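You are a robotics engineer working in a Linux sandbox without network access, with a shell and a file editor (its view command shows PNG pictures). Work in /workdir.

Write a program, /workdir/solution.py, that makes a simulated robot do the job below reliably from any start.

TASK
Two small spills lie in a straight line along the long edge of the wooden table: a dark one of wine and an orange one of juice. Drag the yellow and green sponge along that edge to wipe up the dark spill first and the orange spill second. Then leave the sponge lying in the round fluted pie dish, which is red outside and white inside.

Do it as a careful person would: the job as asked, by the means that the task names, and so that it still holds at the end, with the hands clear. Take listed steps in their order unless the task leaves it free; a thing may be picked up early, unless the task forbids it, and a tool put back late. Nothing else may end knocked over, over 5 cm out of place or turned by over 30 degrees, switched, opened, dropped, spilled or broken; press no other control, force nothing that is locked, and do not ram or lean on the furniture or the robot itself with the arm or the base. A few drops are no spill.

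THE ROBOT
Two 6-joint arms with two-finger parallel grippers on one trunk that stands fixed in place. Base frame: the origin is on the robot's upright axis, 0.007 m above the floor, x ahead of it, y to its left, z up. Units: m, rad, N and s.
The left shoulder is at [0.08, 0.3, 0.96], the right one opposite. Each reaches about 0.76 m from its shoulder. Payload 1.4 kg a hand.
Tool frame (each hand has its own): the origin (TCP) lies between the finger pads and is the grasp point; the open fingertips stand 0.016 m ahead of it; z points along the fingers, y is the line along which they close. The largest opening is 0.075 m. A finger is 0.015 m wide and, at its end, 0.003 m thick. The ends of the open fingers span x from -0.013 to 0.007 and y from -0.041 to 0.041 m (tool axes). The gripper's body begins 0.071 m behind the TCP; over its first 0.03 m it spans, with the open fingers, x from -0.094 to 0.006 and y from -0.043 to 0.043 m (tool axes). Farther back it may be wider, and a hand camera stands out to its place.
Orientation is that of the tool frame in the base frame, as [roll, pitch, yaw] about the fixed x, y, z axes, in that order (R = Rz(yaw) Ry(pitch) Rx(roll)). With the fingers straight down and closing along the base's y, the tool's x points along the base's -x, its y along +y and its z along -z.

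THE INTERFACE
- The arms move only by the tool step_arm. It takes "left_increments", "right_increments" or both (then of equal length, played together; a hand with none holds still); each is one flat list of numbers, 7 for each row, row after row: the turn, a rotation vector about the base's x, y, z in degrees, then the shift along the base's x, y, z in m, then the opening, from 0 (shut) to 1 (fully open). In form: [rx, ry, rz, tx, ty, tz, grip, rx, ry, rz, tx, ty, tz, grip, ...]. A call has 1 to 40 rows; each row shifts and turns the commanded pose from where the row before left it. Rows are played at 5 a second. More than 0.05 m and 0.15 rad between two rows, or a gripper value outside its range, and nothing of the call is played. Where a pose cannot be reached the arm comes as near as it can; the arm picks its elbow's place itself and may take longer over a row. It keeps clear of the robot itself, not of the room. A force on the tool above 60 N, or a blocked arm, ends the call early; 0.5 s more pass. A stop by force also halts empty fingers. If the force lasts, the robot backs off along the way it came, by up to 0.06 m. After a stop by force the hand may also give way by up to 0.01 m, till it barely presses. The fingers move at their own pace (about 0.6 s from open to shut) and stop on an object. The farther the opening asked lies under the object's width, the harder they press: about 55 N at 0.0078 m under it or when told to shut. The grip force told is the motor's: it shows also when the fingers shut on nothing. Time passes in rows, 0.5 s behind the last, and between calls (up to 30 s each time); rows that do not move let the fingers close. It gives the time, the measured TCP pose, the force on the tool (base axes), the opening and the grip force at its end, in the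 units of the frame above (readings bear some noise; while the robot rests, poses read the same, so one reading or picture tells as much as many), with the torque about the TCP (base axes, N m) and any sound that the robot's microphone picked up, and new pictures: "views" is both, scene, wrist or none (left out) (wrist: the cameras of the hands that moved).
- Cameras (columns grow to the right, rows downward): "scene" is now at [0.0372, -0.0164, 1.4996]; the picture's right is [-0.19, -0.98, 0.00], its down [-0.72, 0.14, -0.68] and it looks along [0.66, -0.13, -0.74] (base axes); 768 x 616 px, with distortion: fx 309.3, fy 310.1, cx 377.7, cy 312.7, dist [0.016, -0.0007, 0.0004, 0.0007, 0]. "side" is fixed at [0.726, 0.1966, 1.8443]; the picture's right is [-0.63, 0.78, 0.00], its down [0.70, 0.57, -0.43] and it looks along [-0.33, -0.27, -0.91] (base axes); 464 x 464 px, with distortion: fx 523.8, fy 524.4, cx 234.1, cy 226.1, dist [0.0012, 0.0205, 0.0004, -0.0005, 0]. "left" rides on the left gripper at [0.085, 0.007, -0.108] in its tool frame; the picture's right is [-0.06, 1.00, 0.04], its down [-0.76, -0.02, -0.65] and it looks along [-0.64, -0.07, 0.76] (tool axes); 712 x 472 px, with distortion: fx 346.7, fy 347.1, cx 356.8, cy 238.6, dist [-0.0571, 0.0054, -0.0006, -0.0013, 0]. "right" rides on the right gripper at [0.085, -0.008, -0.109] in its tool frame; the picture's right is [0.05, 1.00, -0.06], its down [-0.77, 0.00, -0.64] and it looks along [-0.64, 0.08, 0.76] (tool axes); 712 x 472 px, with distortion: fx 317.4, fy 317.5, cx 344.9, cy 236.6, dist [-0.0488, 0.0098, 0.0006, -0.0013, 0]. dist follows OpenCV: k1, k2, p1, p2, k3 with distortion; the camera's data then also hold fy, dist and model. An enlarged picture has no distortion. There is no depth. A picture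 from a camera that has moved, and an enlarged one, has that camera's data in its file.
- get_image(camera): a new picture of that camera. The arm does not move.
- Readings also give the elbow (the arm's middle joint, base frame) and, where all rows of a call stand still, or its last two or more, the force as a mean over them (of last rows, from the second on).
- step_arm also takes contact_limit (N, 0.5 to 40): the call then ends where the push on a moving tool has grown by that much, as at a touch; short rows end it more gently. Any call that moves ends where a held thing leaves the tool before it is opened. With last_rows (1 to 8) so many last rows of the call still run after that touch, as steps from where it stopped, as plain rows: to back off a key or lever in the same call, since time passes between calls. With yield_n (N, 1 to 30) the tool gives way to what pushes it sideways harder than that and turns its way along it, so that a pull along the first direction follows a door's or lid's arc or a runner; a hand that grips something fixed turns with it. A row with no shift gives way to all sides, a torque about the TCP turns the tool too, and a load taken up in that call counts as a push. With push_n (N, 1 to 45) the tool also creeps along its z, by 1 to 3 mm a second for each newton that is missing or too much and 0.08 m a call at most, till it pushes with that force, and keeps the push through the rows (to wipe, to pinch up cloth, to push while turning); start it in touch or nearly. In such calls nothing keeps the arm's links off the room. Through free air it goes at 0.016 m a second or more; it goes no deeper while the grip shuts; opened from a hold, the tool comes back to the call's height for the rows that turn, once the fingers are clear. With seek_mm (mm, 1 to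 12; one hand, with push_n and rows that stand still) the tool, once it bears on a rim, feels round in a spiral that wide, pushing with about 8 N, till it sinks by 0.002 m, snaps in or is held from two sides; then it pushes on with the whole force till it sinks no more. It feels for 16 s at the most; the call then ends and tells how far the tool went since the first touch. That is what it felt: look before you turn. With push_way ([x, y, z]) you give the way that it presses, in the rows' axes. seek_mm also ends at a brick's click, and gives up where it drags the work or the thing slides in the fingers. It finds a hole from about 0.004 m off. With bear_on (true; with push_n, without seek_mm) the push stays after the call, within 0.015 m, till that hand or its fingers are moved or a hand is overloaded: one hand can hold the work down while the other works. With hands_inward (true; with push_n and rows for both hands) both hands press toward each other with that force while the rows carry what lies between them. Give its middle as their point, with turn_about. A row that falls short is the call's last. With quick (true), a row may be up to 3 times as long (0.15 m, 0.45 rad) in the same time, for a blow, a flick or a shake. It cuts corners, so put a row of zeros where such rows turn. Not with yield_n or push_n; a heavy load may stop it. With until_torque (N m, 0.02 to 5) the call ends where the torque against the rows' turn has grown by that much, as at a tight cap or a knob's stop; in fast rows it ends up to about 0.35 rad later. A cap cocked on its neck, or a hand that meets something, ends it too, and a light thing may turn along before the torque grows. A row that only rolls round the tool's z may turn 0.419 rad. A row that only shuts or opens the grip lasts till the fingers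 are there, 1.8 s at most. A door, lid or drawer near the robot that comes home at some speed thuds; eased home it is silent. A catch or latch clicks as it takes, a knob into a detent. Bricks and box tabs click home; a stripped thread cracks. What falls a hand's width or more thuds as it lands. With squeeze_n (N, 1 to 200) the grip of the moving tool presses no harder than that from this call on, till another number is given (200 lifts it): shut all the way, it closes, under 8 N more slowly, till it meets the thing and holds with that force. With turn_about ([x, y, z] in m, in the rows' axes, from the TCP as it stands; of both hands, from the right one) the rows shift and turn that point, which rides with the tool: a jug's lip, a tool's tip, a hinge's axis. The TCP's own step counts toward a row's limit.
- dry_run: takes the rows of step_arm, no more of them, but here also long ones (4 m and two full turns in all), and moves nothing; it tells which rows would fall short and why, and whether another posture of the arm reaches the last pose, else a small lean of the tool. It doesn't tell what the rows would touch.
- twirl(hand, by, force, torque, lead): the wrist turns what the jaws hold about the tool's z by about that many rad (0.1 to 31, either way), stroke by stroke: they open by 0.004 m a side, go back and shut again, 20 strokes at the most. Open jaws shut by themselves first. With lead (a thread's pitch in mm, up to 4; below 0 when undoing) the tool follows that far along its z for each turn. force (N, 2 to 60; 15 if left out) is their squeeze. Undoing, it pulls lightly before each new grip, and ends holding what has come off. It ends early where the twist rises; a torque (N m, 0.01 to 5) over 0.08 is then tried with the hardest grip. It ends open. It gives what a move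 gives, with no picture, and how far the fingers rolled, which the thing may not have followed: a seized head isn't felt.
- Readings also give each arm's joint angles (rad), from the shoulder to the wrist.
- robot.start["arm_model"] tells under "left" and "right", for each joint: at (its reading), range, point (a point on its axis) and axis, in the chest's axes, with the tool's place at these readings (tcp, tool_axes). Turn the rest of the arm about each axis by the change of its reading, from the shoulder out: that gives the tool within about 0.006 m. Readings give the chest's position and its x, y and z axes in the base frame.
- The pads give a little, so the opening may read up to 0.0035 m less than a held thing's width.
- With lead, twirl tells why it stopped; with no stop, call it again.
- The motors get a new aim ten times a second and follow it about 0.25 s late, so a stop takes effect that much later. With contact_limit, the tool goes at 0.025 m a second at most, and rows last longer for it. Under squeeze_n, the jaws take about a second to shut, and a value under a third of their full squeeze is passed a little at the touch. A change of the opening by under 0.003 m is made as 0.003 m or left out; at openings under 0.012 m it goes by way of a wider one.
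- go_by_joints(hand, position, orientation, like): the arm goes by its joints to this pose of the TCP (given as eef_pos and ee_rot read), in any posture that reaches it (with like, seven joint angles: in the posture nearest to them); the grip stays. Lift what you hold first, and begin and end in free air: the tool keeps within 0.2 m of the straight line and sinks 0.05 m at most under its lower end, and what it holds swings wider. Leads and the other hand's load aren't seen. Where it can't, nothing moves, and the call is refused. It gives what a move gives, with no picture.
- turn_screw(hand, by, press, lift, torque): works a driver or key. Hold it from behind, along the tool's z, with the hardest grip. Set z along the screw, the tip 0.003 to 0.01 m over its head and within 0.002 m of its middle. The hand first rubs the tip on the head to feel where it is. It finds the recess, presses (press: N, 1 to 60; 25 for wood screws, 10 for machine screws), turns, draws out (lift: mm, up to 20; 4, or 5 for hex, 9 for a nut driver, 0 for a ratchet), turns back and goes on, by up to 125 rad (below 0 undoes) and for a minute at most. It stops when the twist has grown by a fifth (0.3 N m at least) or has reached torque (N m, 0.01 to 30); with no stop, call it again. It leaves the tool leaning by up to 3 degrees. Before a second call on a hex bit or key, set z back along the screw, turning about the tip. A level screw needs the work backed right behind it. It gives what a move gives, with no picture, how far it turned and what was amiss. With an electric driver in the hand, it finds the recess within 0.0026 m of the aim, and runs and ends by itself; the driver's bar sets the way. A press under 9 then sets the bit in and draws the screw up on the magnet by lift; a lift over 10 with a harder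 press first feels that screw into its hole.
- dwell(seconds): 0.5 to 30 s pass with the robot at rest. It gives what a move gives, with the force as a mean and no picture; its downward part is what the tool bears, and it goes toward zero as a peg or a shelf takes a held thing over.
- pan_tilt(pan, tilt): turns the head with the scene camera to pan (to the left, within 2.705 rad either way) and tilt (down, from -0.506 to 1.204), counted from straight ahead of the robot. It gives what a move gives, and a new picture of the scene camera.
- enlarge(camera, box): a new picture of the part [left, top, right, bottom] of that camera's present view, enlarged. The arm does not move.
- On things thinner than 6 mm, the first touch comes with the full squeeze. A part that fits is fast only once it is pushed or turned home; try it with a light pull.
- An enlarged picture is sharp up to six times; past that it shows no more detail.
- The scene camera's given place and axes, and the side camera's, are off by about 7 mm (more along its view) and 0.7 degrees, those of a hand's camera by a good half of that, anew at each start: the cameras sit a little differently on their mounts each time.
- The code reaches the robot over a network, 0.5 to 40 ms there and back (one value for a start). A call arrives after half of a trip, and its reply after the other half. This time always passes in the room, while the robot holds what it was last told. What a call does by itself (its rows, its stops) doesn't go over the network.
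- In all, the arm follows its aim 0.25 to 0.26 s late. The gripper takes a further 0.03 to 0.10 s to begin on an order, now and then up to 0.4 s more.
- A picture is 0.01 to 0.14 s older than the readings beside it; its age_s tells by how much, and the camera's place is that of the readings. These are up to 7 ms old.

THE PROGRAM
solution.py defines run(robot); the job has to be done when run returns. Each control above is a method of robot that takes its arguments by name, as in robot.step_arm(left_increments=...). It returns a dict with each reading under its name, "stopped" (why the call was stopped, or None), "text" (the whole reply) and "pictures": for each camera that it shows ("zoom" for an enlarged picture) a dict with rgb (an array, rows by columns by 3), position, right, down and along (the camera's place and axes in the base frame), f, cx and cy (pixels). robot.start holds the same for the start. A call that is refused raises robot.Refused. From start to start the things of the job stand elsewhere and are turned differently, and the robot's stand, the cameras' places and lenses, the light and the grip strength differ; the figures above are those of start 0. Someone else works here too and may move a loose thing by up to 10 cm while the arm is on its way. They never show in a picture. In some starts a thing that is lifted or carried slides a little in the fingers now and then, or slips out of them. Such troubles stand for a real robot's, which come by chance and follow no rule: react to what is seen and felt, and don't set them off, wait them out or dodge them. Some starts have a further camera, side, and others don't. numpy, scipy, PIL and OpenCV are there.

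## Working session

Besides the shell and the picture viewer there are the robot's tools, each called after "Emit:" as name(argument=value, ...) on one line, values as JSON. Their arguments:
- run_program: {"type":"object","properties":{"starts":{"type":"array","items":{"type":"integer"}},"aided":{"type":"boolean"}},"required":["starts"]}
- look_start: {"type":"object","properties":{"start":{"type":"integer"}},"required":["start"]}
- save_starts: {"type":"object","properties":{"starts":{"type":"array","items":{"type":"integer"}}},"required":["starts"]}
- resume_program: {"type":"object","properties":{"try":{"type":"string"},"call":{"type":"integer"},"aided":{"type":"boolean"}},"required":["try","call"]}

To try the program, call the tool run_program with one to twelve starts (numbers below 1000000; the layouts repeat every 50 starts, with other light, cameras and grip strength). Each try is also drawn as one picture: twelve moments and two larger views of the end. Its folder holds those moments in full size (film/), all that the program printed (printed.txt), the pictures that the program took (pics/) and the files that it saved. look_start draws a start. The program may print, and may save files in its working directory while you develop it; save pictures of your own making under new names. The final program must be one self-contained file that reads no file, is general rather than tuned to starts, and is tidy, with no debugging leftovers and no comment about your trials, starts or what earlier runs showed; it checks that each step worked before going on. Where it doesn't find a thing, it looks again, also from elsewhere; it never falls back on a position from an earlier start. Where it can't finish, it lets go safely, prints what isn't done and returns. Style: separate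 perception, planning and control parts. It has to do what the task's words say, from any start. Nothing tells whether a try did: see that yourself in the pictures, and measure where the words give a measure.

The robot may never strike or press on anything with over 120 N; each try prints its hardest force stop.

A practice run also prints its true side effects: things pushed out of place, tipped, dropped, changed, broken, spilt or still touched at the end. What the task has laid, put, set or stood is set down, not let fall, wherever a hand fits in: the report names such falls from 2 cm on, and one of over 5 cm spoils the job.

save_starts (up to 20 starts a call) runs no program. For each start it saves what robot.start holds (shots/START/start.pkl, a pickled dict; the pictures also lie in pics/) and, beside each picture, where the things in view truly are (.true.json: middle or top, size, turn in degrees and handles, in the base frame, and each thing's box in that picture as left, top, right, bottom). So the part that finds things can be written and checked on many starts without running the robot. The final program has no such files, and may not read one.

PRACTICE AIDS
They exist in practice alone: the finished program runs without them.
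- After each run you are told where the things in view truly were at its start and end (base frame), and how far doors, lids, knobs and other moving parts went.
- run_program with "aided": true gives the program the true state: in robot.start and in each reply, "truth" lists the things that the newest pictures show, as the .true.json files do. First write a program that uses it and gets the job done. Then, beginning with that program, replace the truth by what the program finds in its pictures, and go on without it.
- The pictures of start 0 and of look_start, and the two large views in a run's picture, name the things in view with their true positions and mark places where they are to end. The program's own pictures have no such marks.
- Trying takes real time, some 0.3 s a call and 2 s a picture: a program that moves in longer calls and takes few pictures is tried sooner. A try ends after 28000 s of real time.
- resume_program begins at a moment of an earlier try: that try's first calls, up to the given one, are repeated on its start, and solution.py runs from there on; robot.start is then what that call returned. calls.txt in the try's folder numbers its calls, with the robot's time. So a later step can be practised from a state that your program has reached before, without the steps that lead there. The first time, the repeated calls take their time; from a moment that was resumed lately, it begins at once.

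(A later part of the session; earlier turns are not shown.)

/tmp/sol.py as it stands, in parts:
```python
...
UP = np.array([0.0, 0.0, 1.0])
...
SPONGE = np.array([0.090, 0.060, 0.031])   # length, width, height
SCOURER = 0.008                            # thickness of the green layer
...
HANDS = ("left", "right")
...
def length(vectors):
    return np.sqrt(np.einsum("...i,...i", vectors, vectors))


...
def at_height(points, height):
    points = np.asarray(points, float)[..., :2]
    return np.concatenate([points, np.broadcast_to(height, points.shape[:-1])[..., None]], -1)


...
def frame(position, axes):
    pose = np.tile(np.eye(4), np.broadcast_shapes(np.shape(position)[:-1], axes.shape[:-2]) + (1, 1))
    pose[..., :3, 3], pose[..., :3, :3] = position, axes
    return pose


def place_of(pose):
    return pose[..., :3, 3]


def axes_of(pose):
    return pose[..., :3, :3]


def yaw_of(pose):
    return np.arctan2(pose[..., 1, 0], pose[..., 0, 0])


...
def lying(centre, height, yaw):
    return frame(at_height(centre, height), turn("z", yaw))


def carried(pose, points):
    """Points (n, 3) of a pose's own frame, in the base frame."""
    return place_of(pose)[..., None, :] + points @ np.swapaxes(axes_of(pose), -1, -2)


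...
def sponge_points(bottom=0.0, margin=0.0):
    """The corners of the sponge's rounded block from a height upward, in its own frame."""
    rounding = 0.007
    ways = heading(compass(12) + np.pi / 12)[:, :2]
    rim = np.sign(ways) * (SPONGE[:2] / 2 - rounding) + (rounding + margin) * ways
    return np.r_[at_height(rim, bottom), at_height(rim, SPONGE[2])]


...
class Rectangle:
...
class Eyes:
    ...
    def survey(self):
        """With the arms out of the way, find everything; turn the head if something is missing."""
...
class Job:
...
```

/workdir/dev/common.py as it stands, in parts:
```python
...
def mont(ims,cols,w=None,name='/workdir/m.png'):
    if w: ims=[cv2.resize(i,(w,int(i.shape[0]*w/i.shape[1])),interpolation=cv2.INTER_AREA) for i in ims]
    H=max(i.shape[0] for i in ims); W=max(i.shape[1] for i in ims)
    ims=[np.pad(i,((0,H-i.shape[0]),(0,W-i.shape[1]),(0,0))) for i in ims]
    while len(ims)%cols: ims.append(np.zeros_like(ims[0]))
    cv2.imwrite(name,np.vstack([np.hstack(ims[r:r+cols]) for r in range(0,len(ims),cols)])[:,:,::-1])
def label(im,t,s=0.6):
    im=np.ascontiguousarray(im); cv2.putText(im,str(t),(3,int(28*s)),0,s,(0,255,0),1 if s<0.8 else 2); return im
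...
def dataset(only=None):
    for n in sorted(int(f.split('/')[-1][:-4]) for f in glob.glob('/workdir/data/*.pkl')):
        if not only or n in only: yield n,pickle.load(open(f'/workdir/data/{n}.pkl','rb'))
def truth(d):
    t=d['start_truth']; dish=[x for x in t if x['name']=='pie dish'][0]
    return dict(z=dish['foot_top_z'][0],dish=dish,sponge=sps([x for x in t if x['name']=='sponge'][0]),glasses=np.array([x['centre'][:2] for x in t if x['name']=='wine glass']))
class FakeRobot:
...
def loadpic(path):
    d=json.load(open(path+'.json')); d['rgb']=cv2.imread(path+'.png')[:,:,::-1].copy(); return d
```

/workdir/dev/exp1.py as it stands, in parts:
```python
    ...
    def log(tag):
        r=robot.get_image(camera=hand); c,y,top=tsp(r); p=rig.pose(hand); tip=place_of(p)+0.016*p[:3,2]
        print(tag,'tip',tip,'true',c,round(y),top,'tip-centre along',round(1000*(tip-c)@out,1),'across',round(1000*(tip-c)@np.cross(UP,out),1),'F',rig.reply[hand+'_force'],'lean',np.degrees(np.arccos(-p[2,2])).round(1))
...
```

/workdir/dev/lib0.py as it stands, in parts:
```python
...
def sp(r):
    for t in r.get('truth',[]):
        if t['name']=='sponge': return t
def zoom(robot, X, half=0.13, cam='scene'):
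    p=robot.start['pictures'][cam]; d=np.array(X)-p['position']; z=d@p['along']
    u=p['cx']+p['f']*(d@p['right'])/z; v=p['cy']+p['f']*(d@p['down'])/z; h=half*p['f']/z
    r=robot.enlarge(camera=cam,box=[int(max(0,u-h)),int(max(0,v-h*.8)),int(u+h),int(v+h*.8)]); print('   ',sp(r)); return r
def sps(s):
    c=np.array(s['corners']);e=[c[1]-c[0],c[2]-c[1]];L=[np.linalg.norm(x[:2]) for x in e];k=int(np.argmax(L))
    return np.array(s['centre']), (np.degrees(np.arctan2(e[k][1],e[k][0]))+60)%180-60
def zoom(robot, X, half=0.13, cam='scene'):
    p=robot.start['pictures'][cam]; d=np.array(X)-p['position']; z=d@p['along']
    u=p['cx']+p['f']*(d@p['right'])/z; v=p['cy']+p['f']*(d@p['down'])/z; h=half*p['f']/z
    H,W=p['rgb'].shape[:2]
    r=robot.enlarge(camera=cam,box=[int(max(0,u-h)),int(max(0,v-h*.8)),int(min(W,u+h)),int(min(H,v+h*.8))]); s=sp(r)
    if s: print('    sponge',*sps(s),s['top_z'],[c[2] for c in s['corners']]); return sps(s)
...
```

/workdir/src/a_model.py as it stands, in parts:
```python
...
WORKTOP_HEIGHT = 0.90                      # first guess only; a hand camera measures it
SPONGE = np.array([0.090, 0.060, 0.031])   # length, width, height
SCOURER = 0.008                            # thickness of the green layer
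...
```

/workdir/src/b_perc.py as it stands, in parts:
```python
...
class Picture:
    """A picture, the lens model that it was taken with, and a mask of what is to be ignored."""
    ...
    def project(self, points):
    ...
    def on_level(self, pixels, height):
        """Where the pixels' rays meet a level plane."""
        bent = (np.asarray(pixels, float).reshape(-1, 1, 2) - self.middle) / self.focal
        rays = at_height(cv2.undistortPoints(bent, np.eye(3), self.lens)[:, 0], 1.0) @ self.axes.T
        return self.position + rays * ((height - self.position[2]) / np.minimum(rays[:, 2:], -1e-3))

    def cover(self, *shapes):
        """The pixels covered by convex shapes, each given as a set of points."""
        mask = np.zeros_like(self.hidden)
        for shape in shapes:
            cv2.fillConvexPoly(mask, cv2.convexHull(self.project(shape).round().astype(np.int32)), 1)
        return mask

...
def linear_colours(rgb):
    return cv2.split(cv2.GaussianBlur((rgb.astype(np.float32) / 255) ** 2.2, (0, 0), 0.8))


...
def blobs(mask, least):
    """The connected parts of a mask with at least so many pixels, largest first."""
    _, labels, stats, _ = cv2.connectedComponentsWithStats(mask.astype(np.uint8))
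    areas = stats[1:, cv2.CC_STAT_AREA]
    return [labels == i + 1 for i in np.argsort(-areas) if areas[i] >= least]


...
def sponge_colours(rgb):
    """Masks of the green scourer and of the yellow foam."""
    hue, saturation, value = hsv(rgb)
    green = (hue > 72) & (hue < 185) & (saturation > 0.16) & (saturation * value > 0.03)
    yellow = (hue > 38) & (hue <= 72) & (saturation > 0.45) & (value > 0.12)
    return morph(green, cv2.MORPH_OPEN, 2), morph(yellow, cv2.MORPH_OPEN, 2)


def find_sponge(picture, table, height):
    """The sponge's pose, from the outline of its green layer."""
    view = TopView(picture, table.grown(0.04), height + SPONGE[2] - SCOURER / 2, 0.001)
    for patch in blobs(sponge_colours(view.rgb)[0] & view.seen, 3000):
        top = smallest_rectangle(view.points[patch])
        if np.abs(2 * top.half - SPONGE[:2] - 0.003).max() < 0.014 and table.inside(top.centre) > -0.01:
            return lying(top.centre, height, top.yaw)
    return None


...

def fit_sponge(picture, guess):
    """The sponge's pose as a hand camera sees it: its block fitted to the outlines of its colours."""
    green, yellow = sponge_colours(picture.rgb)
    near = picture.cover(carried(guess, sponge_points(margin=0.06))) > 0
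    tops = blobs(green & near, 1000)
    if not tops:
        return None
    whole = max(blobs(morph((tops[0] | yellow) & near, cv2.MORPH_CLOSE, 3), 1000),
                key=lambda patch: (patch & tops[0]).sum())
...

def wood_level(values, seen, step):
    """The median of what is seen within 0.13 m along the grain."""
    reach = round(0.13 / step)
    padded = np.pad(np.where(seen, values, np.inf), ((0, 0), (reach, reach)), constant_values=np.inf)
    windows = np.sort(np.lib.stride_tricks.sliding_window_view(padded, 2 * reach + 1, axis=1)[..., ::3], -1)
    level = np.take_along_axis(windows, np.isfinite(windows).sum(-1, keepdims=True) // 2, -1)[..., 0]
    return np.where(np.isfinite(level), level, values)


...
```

View /workdir/m.png

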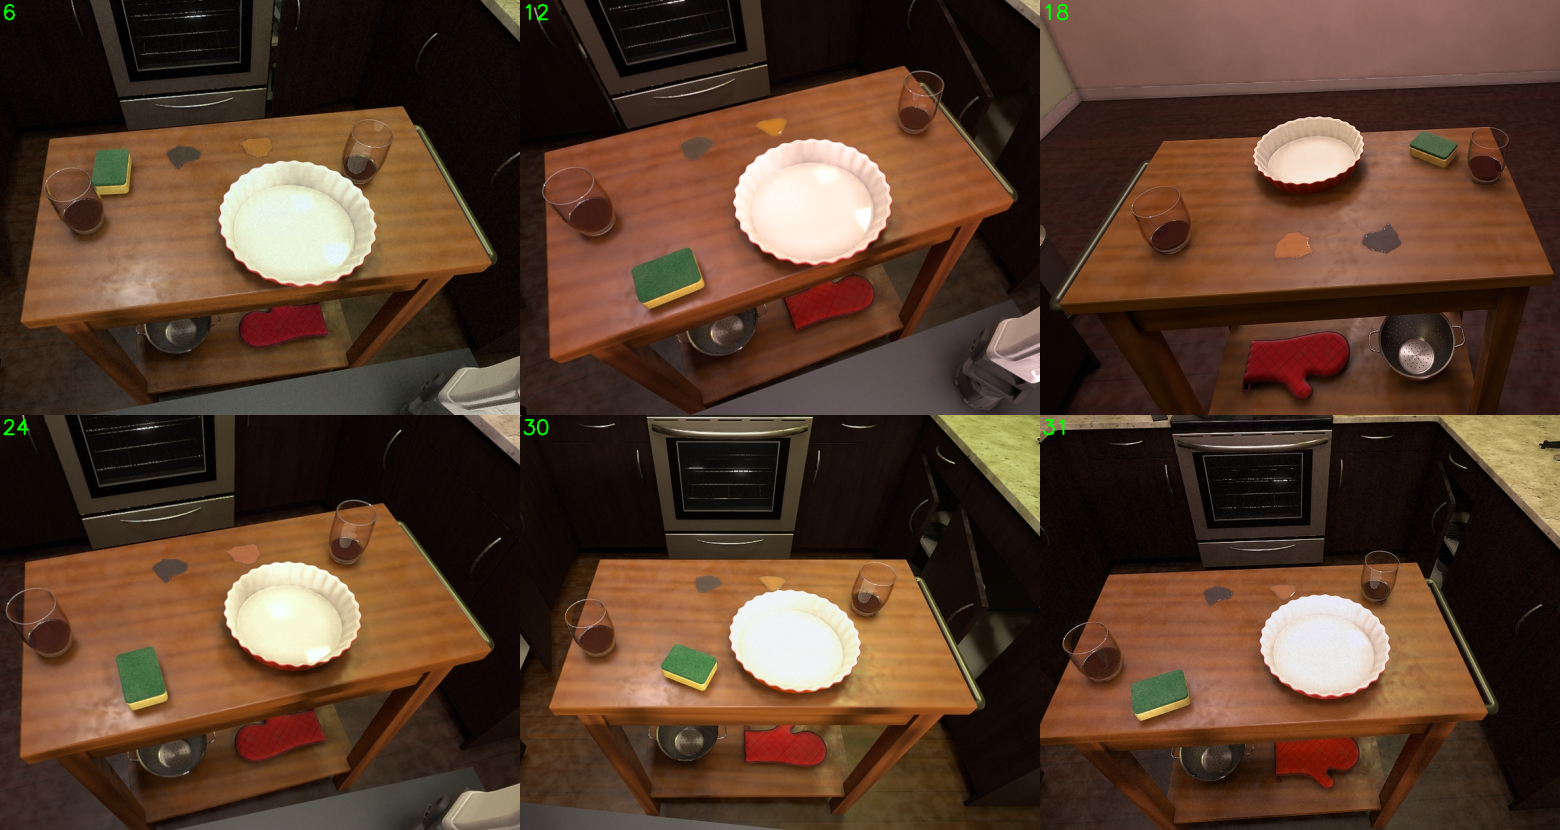

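```bash
cd /workdir && rm -rf src_old && cp -r src src_old && python - <<'E'
import re
s=open('src/b_perc.py').read()
a=s.index('def fit_sponge'); b=s.index('def wood_level')
new='''def find_edges(picture, tint, pose, corners, reach):
    """Points on a block's outline, the outline's normals there, and the pixels nearby where a tint ends."""
    corners = corners[ConvexHull(picture.project(carried(pose, corners)), qhull_options="QJ").vertices]
    following = np.roll(corners, -1, 0)
    sides = picture.project(carried(pose, following)) - picture.project(carried(pose, corners))
    side, share = np.divmod(np.interp(np.arange(60) / 60 * length(sides).sum(),
                                      np.r_[0, np.cumsum(length(sides))], range(len(sides) + 1)), 1)
    side = side.astype(int)
    points = corners[side] + share[:, None] * (following - corners)[side]
    normals = sides[side, ::-1] * (1, -1) / length(sides[side])[:, None]
    pixels = picture.project(carried(pose, points))[:, None] + np.arange(-reach, reach, 0.5)[:, None] * normals[:, None]
    profiles, seen = (cv2.remap(layer, pixels.astype(np.float32), None, cv2.INTER_LINEAR)
                      for layer in (tint, 1 - picture.hidden))
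    drops = -ndimage.gaussian_filter1d(profiles, 3, order=1, mode="nearest") * ndimage.minimum_filter1d(seen, 15)
    sharp = (seen[:, 2 * reach] > 0) & (drops.max(1) > 0.012)
    return points[sharp], normals[sharp], pixels[sharp, drops[sharp].argmax(1)]


def fit_sponge(picture, guess):
    """The sponge's pose as a hand camera sees it: its block fitted to the edges of its two colours."""
    near = picture.cover(carried(guess, sponge_points(margin=0.06))) > picture.hidden
    patches = blobs(sponge_colours(picture.rgb)[0] & near, 400)
    if not patches:
        return None
    foot = place_of(guess)[2]
    centre = picture.on_level(np.argwhere(np.any(patches, 0)).mean(0)[::-1], foot + SPONGE[2] - SCOURER / 2)[0]
    red, green, blue = np.log(np.array(linear_colours(picture.rgb)) + np.float32(0.003))
    layers = ((green - red, sponge_points(SPONGE[2] - SCOURER)), (2 * green - red - blue, sponge_points()))

    def pose(x):
        return frame(at_height(centre, foot) + 0.1 * x[:3], Rotation.from_rotvec(x[3:]).as_matrix() @ axes_of(guess))

    def misfit(x):
        gaps = ((picture.project(carried(pose(x), points)) - pixels) * normals).sum(1)
        return np.r_[gaps, np.repeat(2 * reach * x[3:5], 20)]

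    x = np.zeros(6)
    for reach in (36, 24, 16, 10, 7, 5):
        edges = [find_edges(picture, tint, pose(x), corners, reach) for tint, corners in layers]
        points, normals, pixels = map(np.concatenate, zip(*edges))
        x = optimize.least_squares(misfit, x, loss="cauchy", f_scale=reach / 4, max_nfev=20).x
    return pose(x) if (np.abs(misfit(x)[:len(points)]) < 2.0).sum() >= 55 else None


'''
open('src/b_perc.py','w').write(s[:a]+new+s[b:])
E
cat > dev/h2.py <<'E'
from common import *
cases=[]
for r in ('013_start1','013_start14','013_start11','013_start5'):
    S=pickle.load(open(f'/workdir/runs/{r}/shots.pkl','rb')); k=0
    for i,s in enumerate(S):
        for hand in HANDS:
            if hand in s['pictures'] and k<2: cases.append((f'{r} {i}',s['pictures'][hand],s['scene']['sponge'])); k+=1
for r,T in (('014_start28',lying([0.697,-0.155],0.898,np.radians(173))),('014_start17',lying([0.748,-0.079],0.895,np.radians(94))),('014_start11',lying([0.735,-0.146],0.907,np.radians(11))),('014_start14',lying([0.585,-0.057],0.892,np.radians(138)))):
    for f in sorted(glob.glob(f'/workdir/runs/{r}/pics/*right.png'))[1:3]: cases.append((r+f[-14:-10],loadpic(f[:-4]),T))
ims=[]
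for name,d,T in cases:
    p=Picture(d); t0=time.time(); seen=fit_sponge(p,T); im=p.rgb.copy(); c=p.project(place_of(T))
    if seen is not None:
        for b in (0,SPONGE[2]-SCOURER):
            cv2.polylines(im,[cv2.convexHull(p.project(carried(seen,sponge_points(b))).round().astype(np.int32))],True,(255,0,0),1)
        tilt=Rotation.from_rotvec(np.cross(axes_of(seen)[:,2],UP)); c=p.project(place_of(seen)+0.015*UP)
        print(name,'raw',place_of(seen),place_of(seen)-place_of(T),'tilt',np.degrees(tilt.as_rotvec())[:2],round(time.time()-t0,2))
    else: print(name,None)
    ims.append(label(cv2.getRectSubPix(im,(300,300),tuple(map(float,c))),name))
mont(ims,5)
E
OMP_NUM_THREADS=1 python dev/h2.py
```

```text
013_start1 2 raw [ 0.54  -0.097  0.909] [-0.015 -0.009  0.009] tilt [ 2.217 -2.307] 0.05
013_start1 6 raw [ 0.451 -0.108  0.923] [-0.011 -0.008  0.014] tilt [-0.309  1.905] 0.04
013_start14 2 raw [ 0.583 -0.067  0.922] [ 0.012 -0.023  0.022] tilt [2.04  2.966] 0.04
013_start14 5 raw [ 0.582 -0.071  0.927] [-0.007  0.002  0.002] tilt [1.48  3.205] 0.05
013_start11 2 raw [ 0.732 -0.134  0.918] [0.001 0.011 0.018] tilt [-3.016  1.396] 0.04
013_start5 2 raw [ 0.601 -0.13   0.916] [-0.017  0.012  0.016] tilt [-3.499 -0.011] 0.05
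013_start5 5 raw [ 0.596 -0.133  0.917] [-0.002  0.006  0.002] tilt [-3.776 -0.173] 0.05
014_start28/008 raw [ 0.689 -0.167  0.901] [-0.008 -0.012  0.003] tilt [ 0.708 -2.989] 0.04
014_start28/013 raw [ 0.694 -0.167  0.898] [-0.003 -0.012  0.   ] tilt [-0.799 -0.232] 0.05
014_start17/008 raw [ 0.745 -0.093  0.907] [-0.003 -0.014  0.012] tilt [ 4.148 -1.03 ] 0.04
014_start11/008 raw [ 0.729 -0.137  0.923] [-0.006  0.009  0.016] tilt [-2.142  2.167] 0.04
014_start11/013 raw [ 0.733 -0.136  0.924] [-0.002  0.01   0.017] tilt [-2.279  2.454] 0.04
014_start14/008 raw [ 0.576 -0.064  0.891] [-0.009 -0.007 -0.001] tilt [-2.518 -2.929] 0.04
014_start14/011 raw [ 0.585 -0.066  0.888] [-0.    -0.009 -0.004] tilt [-1.155  0.1  ] 0.05
```

View /workdir/m.png

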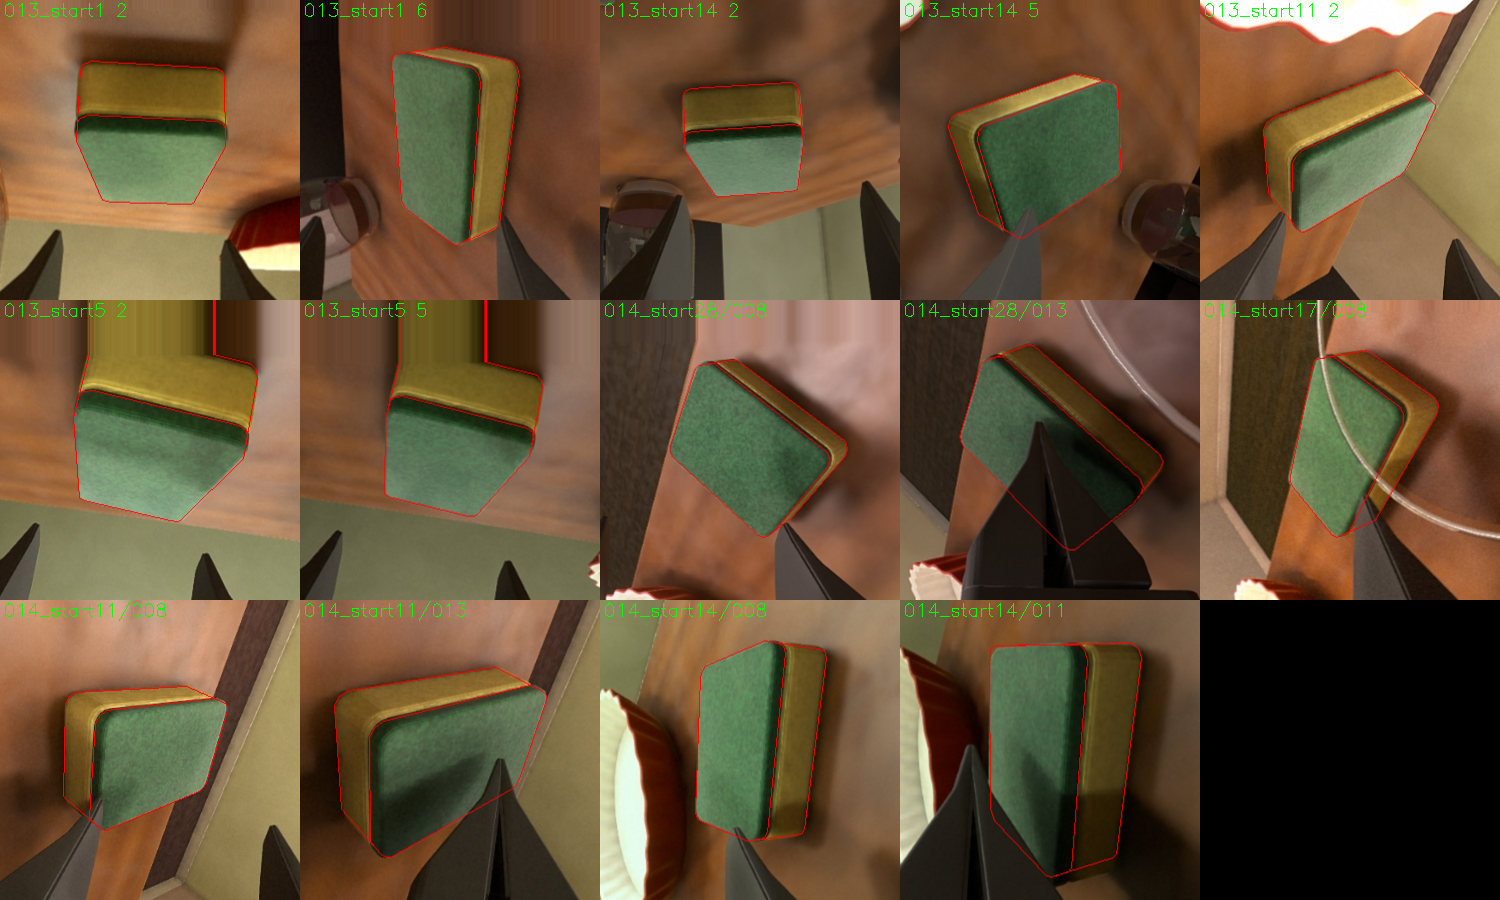

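```bash
cd /workdir && cat > dev/h3.py <<'E'
from common import *
R=[]
def sizefit(p,T,freez=False):
    red, green, blue = np.log(np.array(linear_colours(p.rgb)) + np.float32(0.003))
    layers = ((green - red, sponge_points(SPONGE[2] - SCOURER)), (2 * green - red - blue, sponge_points()))
    def pose(x):
        P=lying(place_of(T)[:2]+0.1*x[:2],T[2,3],yaw_of(T)+x[2]); P[:3,:3]=P[:3,:3]*(1+x[3:6]); return P
    def misfit(x): return ((p.project(carried(pose(x), points)) - pixels) * normals).sum(1)
    x=np.zeros(6)
    for reach in (10,7,5,5):
        points, normals, pixels = map(np.concatenate, zip(*[find_edges(p,t,pose(x),c,reach) for t,c in layers]))
        x=optimize.least_squares(misfit,x,loss='cauchy',f_scale=1).x
    return SPONGE*(1+x[3:6])*1000, np.median(np.abs(misfit(x))), p.focal[0]/length(p.position-place_of(T))/1000
for n,d in dataset():
    t=truth(d); J=Job(FakeRobot(d)); J.scene.height=t['z']; J.eyes.survey(); 
    p=Picture(d['table']['pictures']['zoom']); r=sizefit(p,J.scene.sponge); R.append(r[0]); print(n,r[0].round(1),round(r[1],2),round(r[2],2))
print(np.mean(R,0),np.std(R,0))
E
OMP_NUM_THREADS=1 python dev/h3.py
```

```text
0 [90.6 57.6 36.6] 0.1 0.74
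1 [91.6 63.2 37.5] 0.06 0.71
4 [86.2 62.4 35.4] 0.48 0.65
5 [88.1 64.  36.9] 0.05 0.67
6 [86.8 61.6 39.5] 0.49 0.67
9 [91.9 57.9 35.6] 0.02 0.63
10 [88.9 63.1 36.1] 0.06 0.78
11 [88.8 60.6 35.4] 0.06 0.6
12 [91.  58.  39.3] 0.02 0.86
13 [85.6 63.7 37. ] 0.06 0.6
14 [89.6 61.1 35.7] 0.01 0.7
15 [90.3 58.9 35.6] 0.48 0.59
16 [89.8 58.6 35.6] 0.08 0.74
17 [93.3 61.1 37.4] 0.14 0.63
18 [91.  59.  34.1] 0.03 0.63
19 [92.4 60.1 34.7] 0.06 0.58
20 [89.7 59.7 35.4] 0.06 0.71
21 [88.  60.8 36. ] 0.07 0.66
22 [90.6 58.4 36.2] 0.01 0.66
23 [89.6 61.1 34.6] 0.02 0.81
24 [88.4 64.2 42.2] 0.04 0.84
25 [90.6 58.2 35.2] 0.04 0.75
26 [92.3 60.3 35.6] 0.07 0.62
27 [88.8 61.2 34.8] 0.06 0.68
28 [88.4 63.1 36.8] 0.04 0.66
29 [91.6 57.3 36.1] 0.04 0.66
30 [88.8 58.  41.8] 0.07 0.73
31 [91.5 58.2 37.5] 0.03 0.72
32 [92.4 57.6 37.2] 0.02 0.72
33 [92.1 60.6 36.5] 0.03 0.73
34 [87.8 61.7 36.1] 0.04 0.7
35 [92.3 57.6 35.6] 0.02 0.65
36 [92.8 56.4 37.8] 0.04 0.75
37 [87.6 61.6 35.6] 0.06 0.56
38 [86.5 59.  35.5] 0.38 0.7
39 [88.  59.3 36.3] 0.27 0.69
52 [93.4 61.6 35.5] 0.02 0.78
53 [87.3 63.3 37.4] 0.02 0.71
56 [88.6 61.9 37.1] 0.41 0.67
57 [87.  59.8 33.4] 0.23 0.75
58 [89.  59.7 35.9] 0.07 0.63
74 [87.9 63.3 42. ] 0.03 0.72
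80 [87.4 57.6 40.6] 0.05 0.82
81 [92.3 58.  40.5] 0.05 0.7
[89.696 60.239 36.762] [2.098 2.116 2.043]
```

```bash
cd /workdir && sed -i 's/np.arange(-reach, reach, 0.5)/np.arange(-reach, reach, 0.25)/; s/gaussian_filter1d(profiles, 3,/gaussian_filter1d(profiles, 5,/; s/minimum_filter1d(seen, 15)/minimum_filter1d(seen, 25)/; s/seen\[:, 2 \* reach\] > 0) & (drops.max(1) > 0.012)/seen[:, 4 * reach] > 0) \& (drops.max(1) > 0.007)/' src/b_perc.py && sed -n '1,14p' dev/h3.py > /tmp/h3.py && cat >> /tmp/h3.py <<'E'
Z={n:truth(d)['z'] for n,d in dataset([0,4,23,26])}; ims=[]
for f in sorted(glob.glob('/workdir/runs/00[3-6]*/pics/*zoom.png')+glob.glob('/workdir/runs/01[12]*/pics/*zoom.png')):
    p=Picture(loadpic(f[:-4])); n=int(f.split('start')[1].split('/')[0])
    s=find_sponge(p,Rectangle(np.array([.55,0]),0.,np.array([.3,.5])),Z[n])
    if s is None: continue
    r=sizefit(p,s); print(f[14:],np.degrees(yaw_of(s)).round(),r[0].round(1),round(r[1],2),round(r[2],2))
    if r[2]>1.5: ims.append(cv2.getRectSubPix(p.rgb,(360,360),tuple(map(float,p.project(place_of(s))))))
mont(ims[:8],4)
E
cd dev && OMP_NUM_THREADS=1 PYTHONPATH=. python /tmp/h3.py
```

```text
  File "/tmp/h3.py", line 15
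    Z={n:truth(d)['z'] for n,d in dataset([0,4,23,26])}; ims=[]
    ^
IndentationError: expected an indented block after 'for' statement on line 14
```

View /workdir/m.png

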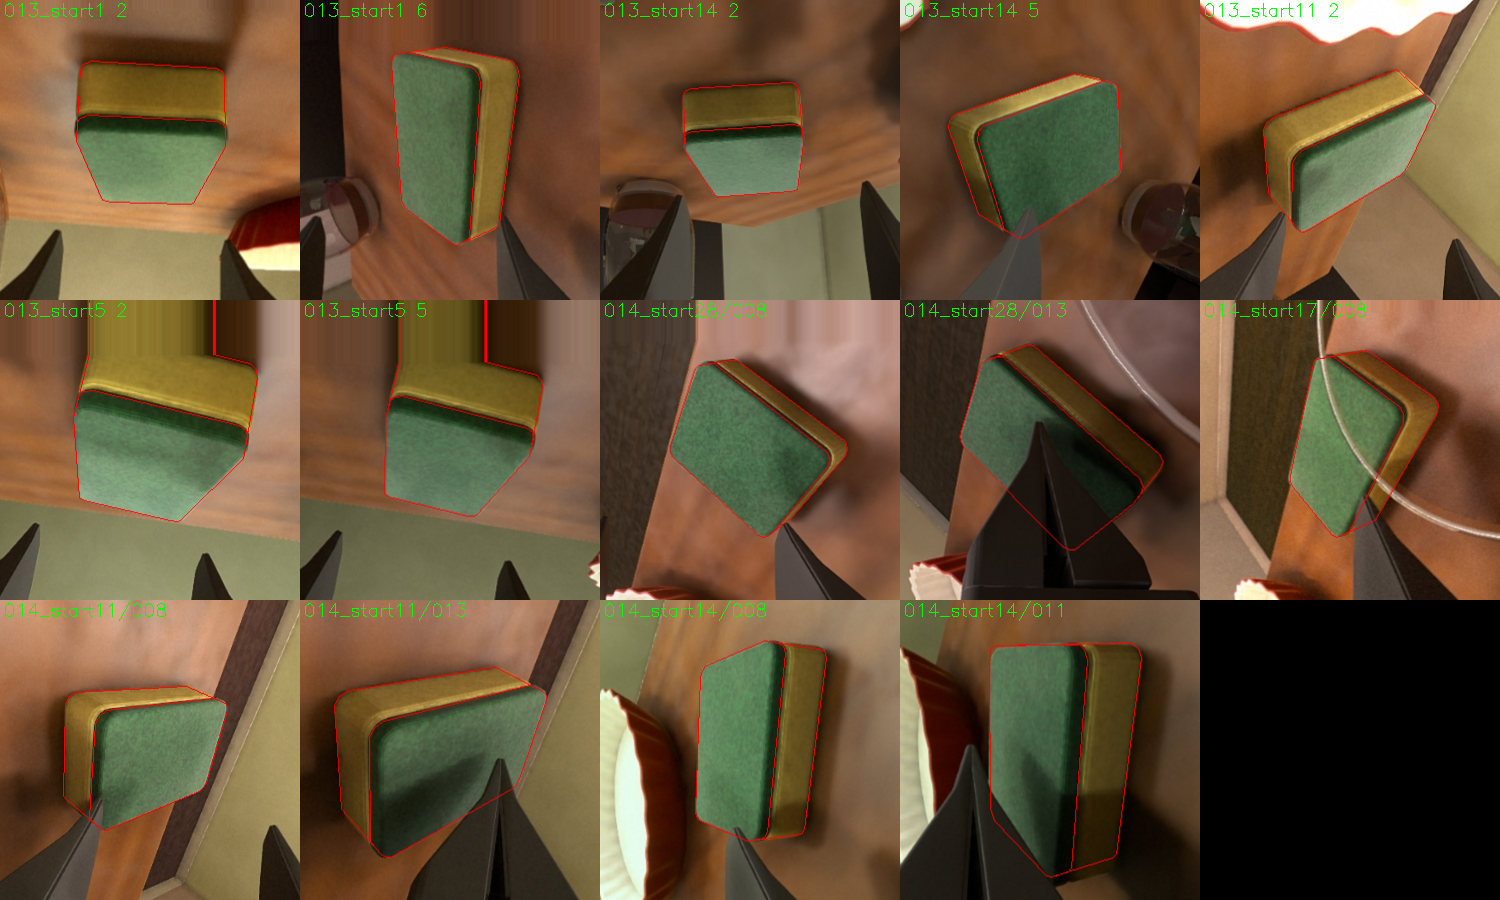

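```bash
cd /workdir/dev && sed -i '14d' /tmp/h3.py && OMP_NUM_THREADS=1 PYTHONPATH=. python /tmp/h3.py
```

```text
Traceback (most recent call last):
  File "/tmp/h3.py", line 1, in <module>
    from common import *
  File "/workdir/dev/common.py", line 4, in <module>
    from sol import *
  File "/tmp/sol.py", line 14, in <module>
    import cv2
ModuleNotFoundError: No module named 'cv2'
```

```bash
cd /workdir && cp /tmp/h3.py dev/h4.py && OMP_NUM_THREADS=1 python dev/h4.py
```

```text
003_start0/pics/014_zoom.png 84.0 [90.2 57.1 36.9] 0.27 0.76
003_start0/pics/023_zoom.png 84.0 [90.1 57.4 37.2] 0.25 0.72
006_start26/pics/014_zoom.png 45.0 [89.4 61.5 46.8] 0.26 1.69
006_start26/pics/016_zoom.png 44.0 [91.9 62.8 35.9] 0.26 1.7
006_start26/pics/019_zoom.png 44.0 [96.7 66.7  0.2] 0.29 1.73
006_start26/pics/021_zoom.png 65.0 [95.8 66.3  5.3] 0.49 1.73
006_start26/pics/023_zoom.png 70.0 [96.5 66.7  0.1] 0.25 1.75
006_start26/pics/026_zoom.png 73.0 [98.  66.2 -0.1] 0.27 1.75
006_start4/pics/015_zoom.png 161.0 [91.9 64.2 27.4] 0.53 1.67
006_start4/pics/017_zoom.png 162.0 [92.  59.6 47.1] 0.49 1.67
006_start4/pics/019_zoom.png 163.0 [89.2 59.4 46.3] 0.46 1.75
006_start4/pics/022_zoom.png 5.0 [94.7 60.9 39. ] 0.49 1.75
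006_start4/pics/024_zoom.png 5.0 [94.9 65.5 -0.1] 0.89 1.74
006_start4/pics/026_zoom.png 23.0 [93.4 61.9 36.8] 0.26 1.72
011_start0/pics/024_zoom.png 87.0 [90.6 58.4 35.1] 0.25 1.43
```

```bash
cd /workdir && cat dev/lib0.py > solution.py && cat >> solution.py <<'E'
def run(robot):
    c,_=sps(sp(robot.start))
    for cam in ('scene','side'):
        if cam in robot.start['pictures']: zoom(robot,c,0.075,cam)
E
```

```text
(no output)
```

Emit:
run_program(starts=[1,10,12,36,16], aided=true)

```text
start 1: the program ran to its end; ended at 0 s after 2 calls; force stops 0; side effects: sponge was laid on the spill, not wiped over it; picture: runs/015_start1/film.png
truly, at the start (base frame, m): sponge middle [0.545, -0.092, 0.923]; pie dish middle [0.646, 0.168, 0.931], turned -70.0 degrees; wine glass middle [0.444, 0.395, 0.959], turned 83.0 degrees; wine glass middle [0.617, -0.205, 0.959], turned 110.0 degrees
truly, at the end (base frame, m): sponge middle [0.545, -0.092, 0.923]; pie dish middle [0.646, 0.168, 0.931], turned -70.0 degrees; wine glass middle [0.444, 0.395, 0.959], turned 83.0 degrees; wine glass middle [0.617, -0.205, 0.959], turned 110.0 degrees
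    sponge [ 0.545 -0.092  0.923] 19.44003482817621 0.939 [0.924, 0.91, 0.91, 0.91]
    sponge [ 0.545 -0.092  0.923] 19.44003482817621 0.939 [0.924, 0.91, 0.91, 0.91]

start 10: the program ran to its end; ended at 0 s after 2 calls; force stops 0; side effects: sponge was laid on the spill, not wiped over it; picture: runs/015_start10/film.png
truly, at the start (base frame, m): sponge middle [0.523, -0.086, 0.924]; pie dish middle [0.644, 0.215, 0.93], turned 96.0 degrees; wine glass middle [0.529, 0.399, 0.96], turned 83.0 degrees; wine glass middle [0.637, -0.197, 0.96], turned 86.0 degrees
truly, at the end (base frame, m): sponge middle [0.523, -0.086, 0.924]; pie dish middle [0.644, 0.215, 0.93], turned 96.0 degrees; wine glass middle [0.529, 0.399, 0.96], turned 83.0 degrees; wine glass middle [0.637, -0.197, 0.96], turned 86.0 degrees
    sponge [ 0.523 -0.086  0.924] 2.573359463176814 0.94 [0.925, 0.911, 0.925, 0.937]
    sponge [ 0.523 -0.086  0.924] 2.573359463176814 0.94 [0.925, 0.911, 0.925, 0.937]

start 12: the program ran to its end; ended at 0 s after 2 calls; force stops 0; side effects: sponge was laid on the spill, not wiped over it; picture: runs/015_start12/film.png
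truly, at the start (base frame, m): sponge middle [0.359, 0.1, 0.921]; pie dish middle [0.421, -0.162, 0.927], turned -12.0 degrees; wine glass middle [0.517, 0.204, 0.957], turned -53.0 degrees; wine glass middle [0.561, -0.434, 0.957], turned -96.0 degrees
truly, at the end (base frame, m): sponge middle [0.359, 0.1, 0.921]; pie dish middle [0.421, -0.162, 0.927], turned -12.0 degrees; wine glass middle [0.517, 0.204, 0.957], turned -53.0 degrees; wine glass middle [0.561, -0.434, 0.957], turned -96.0 degrees
    sponge [0.359 0.1   0.921] 95.77432590266329 0.937 [0.908, 0.908, 0.908, 0.922]
    sponge [0.359 0.1   0.921] 95.77432590266329 0.937 [0.908, 0.908, 0.908, 0.922]

start 36: the program ran to its end; ended at 0 s after 2 calls; force stops 0; side effects: sponge was laid on the spill, not wiped over it; picture: runs/015_start36/film.png
truly, at the start (base frame, m): sponge middle [0.56, 0.018, 0.913]; pie dish middle [0.644, 0.221, 0.92], turned 175.0 degrees; wine glass middle [0.479, 0.473, 0.95], turned 42.0 degrees; wine glass middle [0.669, -0.181, 0.95], turned 145.0 degrees
truly, at the end (base frame, m): sponge middle [0.56, 0.018, 0.913]; pie dish middle [0.644, 0.221, 0.92], turned 175.0 degrees; wine glass middle [0.479, 0.473, 0.95], turned 42.0 degrees; wine glass middle [0.669, -0.181, 0.95], turned 145.0 degrees
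    sponge [0.56  0.018 0.913] 86.78451600825179 0.929 [0.9, 0.9, 0.914, 0.9]
    sponge [0.56  0.018 0.913] 86.78451600825179 0.929 [0.9, 0.9, 0.914, 0.9]

start 16: the program ran to its end; ended at 0 s after 2 calls; force stops 0; side effects: sponge was laid on the spill, not wiped over it; picture: runs/015_start16/film.png
truly, at the start (base frame, m): sponge middle [0.61, -0.056, 0.912]; pie dish middle [0.706, 0.171, 0.918], turned -28.0 degrees; wine glass middle [0.576, 0.382, 0.948], turned 65.0 degrees; wine glass middle [0.639, -0.225, 0.948], turned 84.0 degrees
truly, at the end (base frame, m): sponge middle [0.61, -0.056, 0.912]; pie dish middle [0.706, 0.171, 0.918], turned -28.0 degrees; wine glass middle [0.576, 0.382, 0.948], turned 65.0 degrees; wine glass middle [0.639, -0.225, 0.948], turned 84.0 degrees
    sponge [ 0.61  -0.056  0.912] 114.55045238920744 0.928 [0.899, 0.913, 0.899, 0.899]
    sponge [ 0.61  -0.056  0.912] 114.55045238920744 0.928 [0.899, 0.913, 0.899, 0.899]
```

```bash
cd /workdir && sed -n '1,13p' dev/h3.py > dev/h4.py && cat >> dev/h4.py <<'E'
Z={n:truth(d)['z'] for n,d in dataset([1,10,12,36,16])}; ims=[]
for f in sorted(glob.glob('/workdir/runs/015*/pics/*zoom.png')):
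    p=Picture(loadpic(f[:-4])); n=int(f.split('start')[1].split('/')[0])
    s=find_sponge(p,Rectangle(np.array([.55,0]),0.,np.array([.3,.5])),Z[n])
    if s is None: continue
    r=sizefit(p,s); print(f[14:],np.degrees(yaw_of(s)).round(),r[0].round(1),round(r[1],2),round(r[2],2))
    seen=fit_sponge(p,s); im=p.rgb.copy()
    if seen is not None:
        print('   depth ratio',length(place_of(seen)-p.position)/length(place_of(s)-p.position))
        for b in (0,SPONGE[2]-SCOURER):
            cv2.polylines(im,[cv2.convexHull(p.project(carried(seen,sponge_points(b))).round().astype(np.int32))],True,(255,0,0),1)
    ims.append(cv2.resize(im,(480,384)))
mont(ims[:9],3)
E
OMP_NUM_THREADS=1 python dev/h4.py
```

```text
015_start1/pics/001_zoom.png 19.0 [93.1 63.5 30.7] 0.55 4.94
   depth ratio 0.9225349654143902
015_start1/pics/002_zoom.png 19.0 [92.  63.4 36.5] 0.24 2.96
   depth ratio 0.942915096306302
015_start10/pics/001_zoom.png 2.0 [92.9 64.2 32. ] 0.67 4.8
   depth ratio 0.9340369570702904
015_start10/pics/002_zoom.png 3.0 [95.  62.3 38.2] 0.26 2.97
   depth ratio 0.940993098543555
015_start12/pics/001_zoom.png 95.0 [90.9 62.4 32. ] 0.24 4.58
   depth ratio 0.9642069656907297
015_start12/pics/002_zoom.png 96.0 [94.7 62.2 39.8] 0.25 2.98
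   depth ratio 0.9413215880197017
015_start16/pics/001_zoom.png 114.0 [90.4 61.8 31.8] 0.49 4.78
   depth ratio 0.9713741957245291
015_start16/pics/002_zoom.png 115.0 [92.9 60.2 38.2] 0.24 3.01
   depth ratio 0.95762752175886
015_start36/pics/001_zoom.png 86.0 [94.6 61.5 32.6] 0.25 4.69
   depth ratio 0.9503240108277093
015_start36/pics/002_zoom.png 87.0 [92.4 63.9 36.7] 0.49 3.03
   depth ratio 0.9564109485704142
```

View /workdir/m.png

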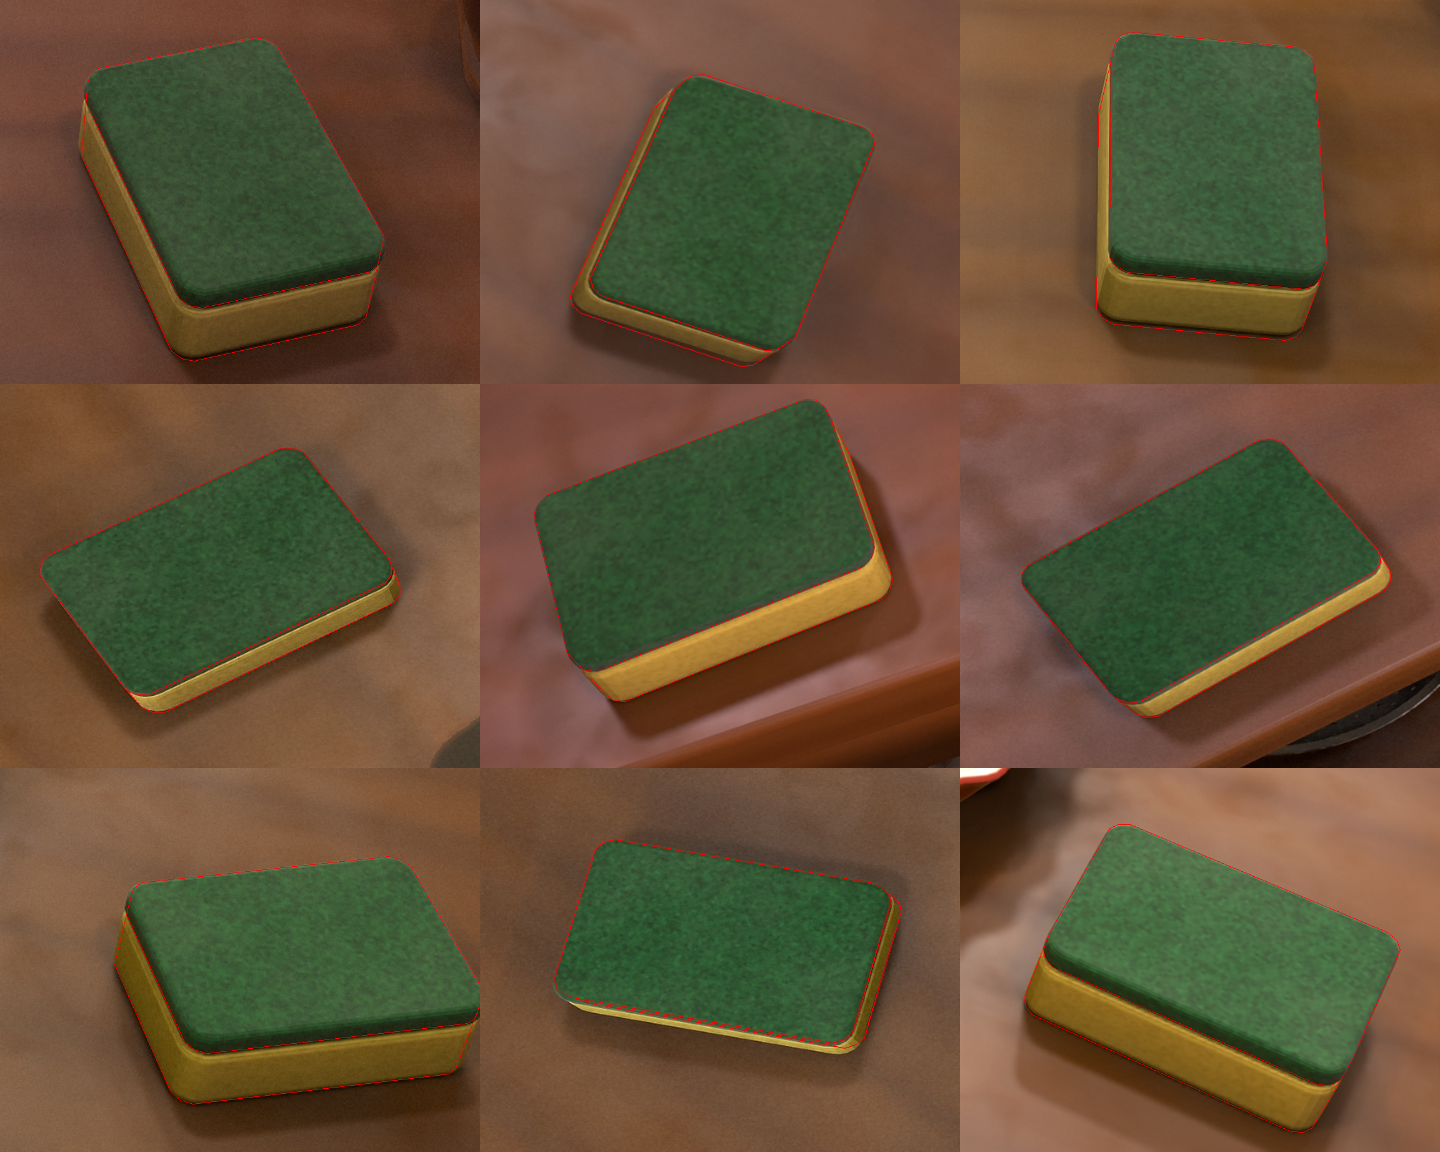

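```bash
cd /workdir && sed -i 's/SPONGE = np.array(\[0.090, 0.060, 0.031\])/SPONGE = np.array([0.094, 0.064, 0.031])/' src/a_model.py && sed -i 's/2 \* top.half - SPONGE\[:2\] - 0.003/2 * top.half - SPONGE[:2]/' src/b_perc.py && OMP_NUM_THREADS=1 python dev/h4.py | grep ratio; OMP_NUM_THREADS=1 python dev/h2.py
```

```text
   depth ratio 0.9730754654590551
   depth ratio 0.9992526412958521
   depth ratio 0.9928317950223807
   depth ratio 0.9883505234019613
   depth ratio 1.007187047608017
   depth ratio 0.9882825714715733
   depth ratio 1.0102267814171992
   depth ratio 0.9984397767870804
   depth ratio 0.9912463601027167
   depth ratio 1.000044910845656
013_start1 2 raw [ 0.548 -0.094  0.905] [-0.008 -0.006  0.005] tilt [ 2.053 -1.915] 0.05
013_start1 6 raw [ 0.456 -0.113  0.918] [-0.005 -0.013  0.01 ] tilt [-0.949  1.866] 0.04
013_start14 2 raw [ 0.59  -0.075  0.919] [ 0.02  -0.031  0.019] tilt [2.245 3.439] 0.04
013_start14 5 raw [ 0.584 -0.078  0.921] [-0.005 -0.005 -0.004] tilt [1.088 4.034] 0.05
013_start11 2 raw [ 0.737 -0.138  0.915] [0.006 0.007 0.015] tilt [-3.667  1.257] 0.04
013_start5 2 raw [ 0.609 -0.133  0.912] [-0.009  0.01   0.012] tilt [-2.757  0.326] 0.04
013_start5 5 raw [ 0.605 -0.135  0.913] [ 0.007  0.004 -0.003] tilt [-2.915  0.215] 0.04
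014_start28/008 raw [ 0.693 -0.163  0.892] [-0.004 -0.008 -0.006] tilt [ 1.684 -2.358] 0.04
014_start28/013 raw [ 0.696 -0.162  0.893] [-0.001 -0.007 -0.005] tilt [ 0.02  -0.271] 0.04
014_start17/008 raw [ 0.749 -0.088  0.901] [ 0.001 -0.009  0.006] tilt [ 3.806 -0.961] 0.04
014_start11/008 raw [ 0.736 -0.139  0.918] [0.001 0.007 0.011] tilt [-3.094  2.383] 0.04
014_start11/013 raw [ 0.738 -0.139  0.92 ] [0.003 0.007 0.013] tilt [-3.235  2.374] 0.04
014_start14/008 raw [ 0.58  -0.059  0.886] [-0.005 -0.002 -0.006] tilt [-2.025 -3.274] 0.04
014_start14/011 raw [ 0.588 -0.06   0.884] [ 0.003 -0.003 -0.008] tilt [-1.351  0.013] 0.05
```

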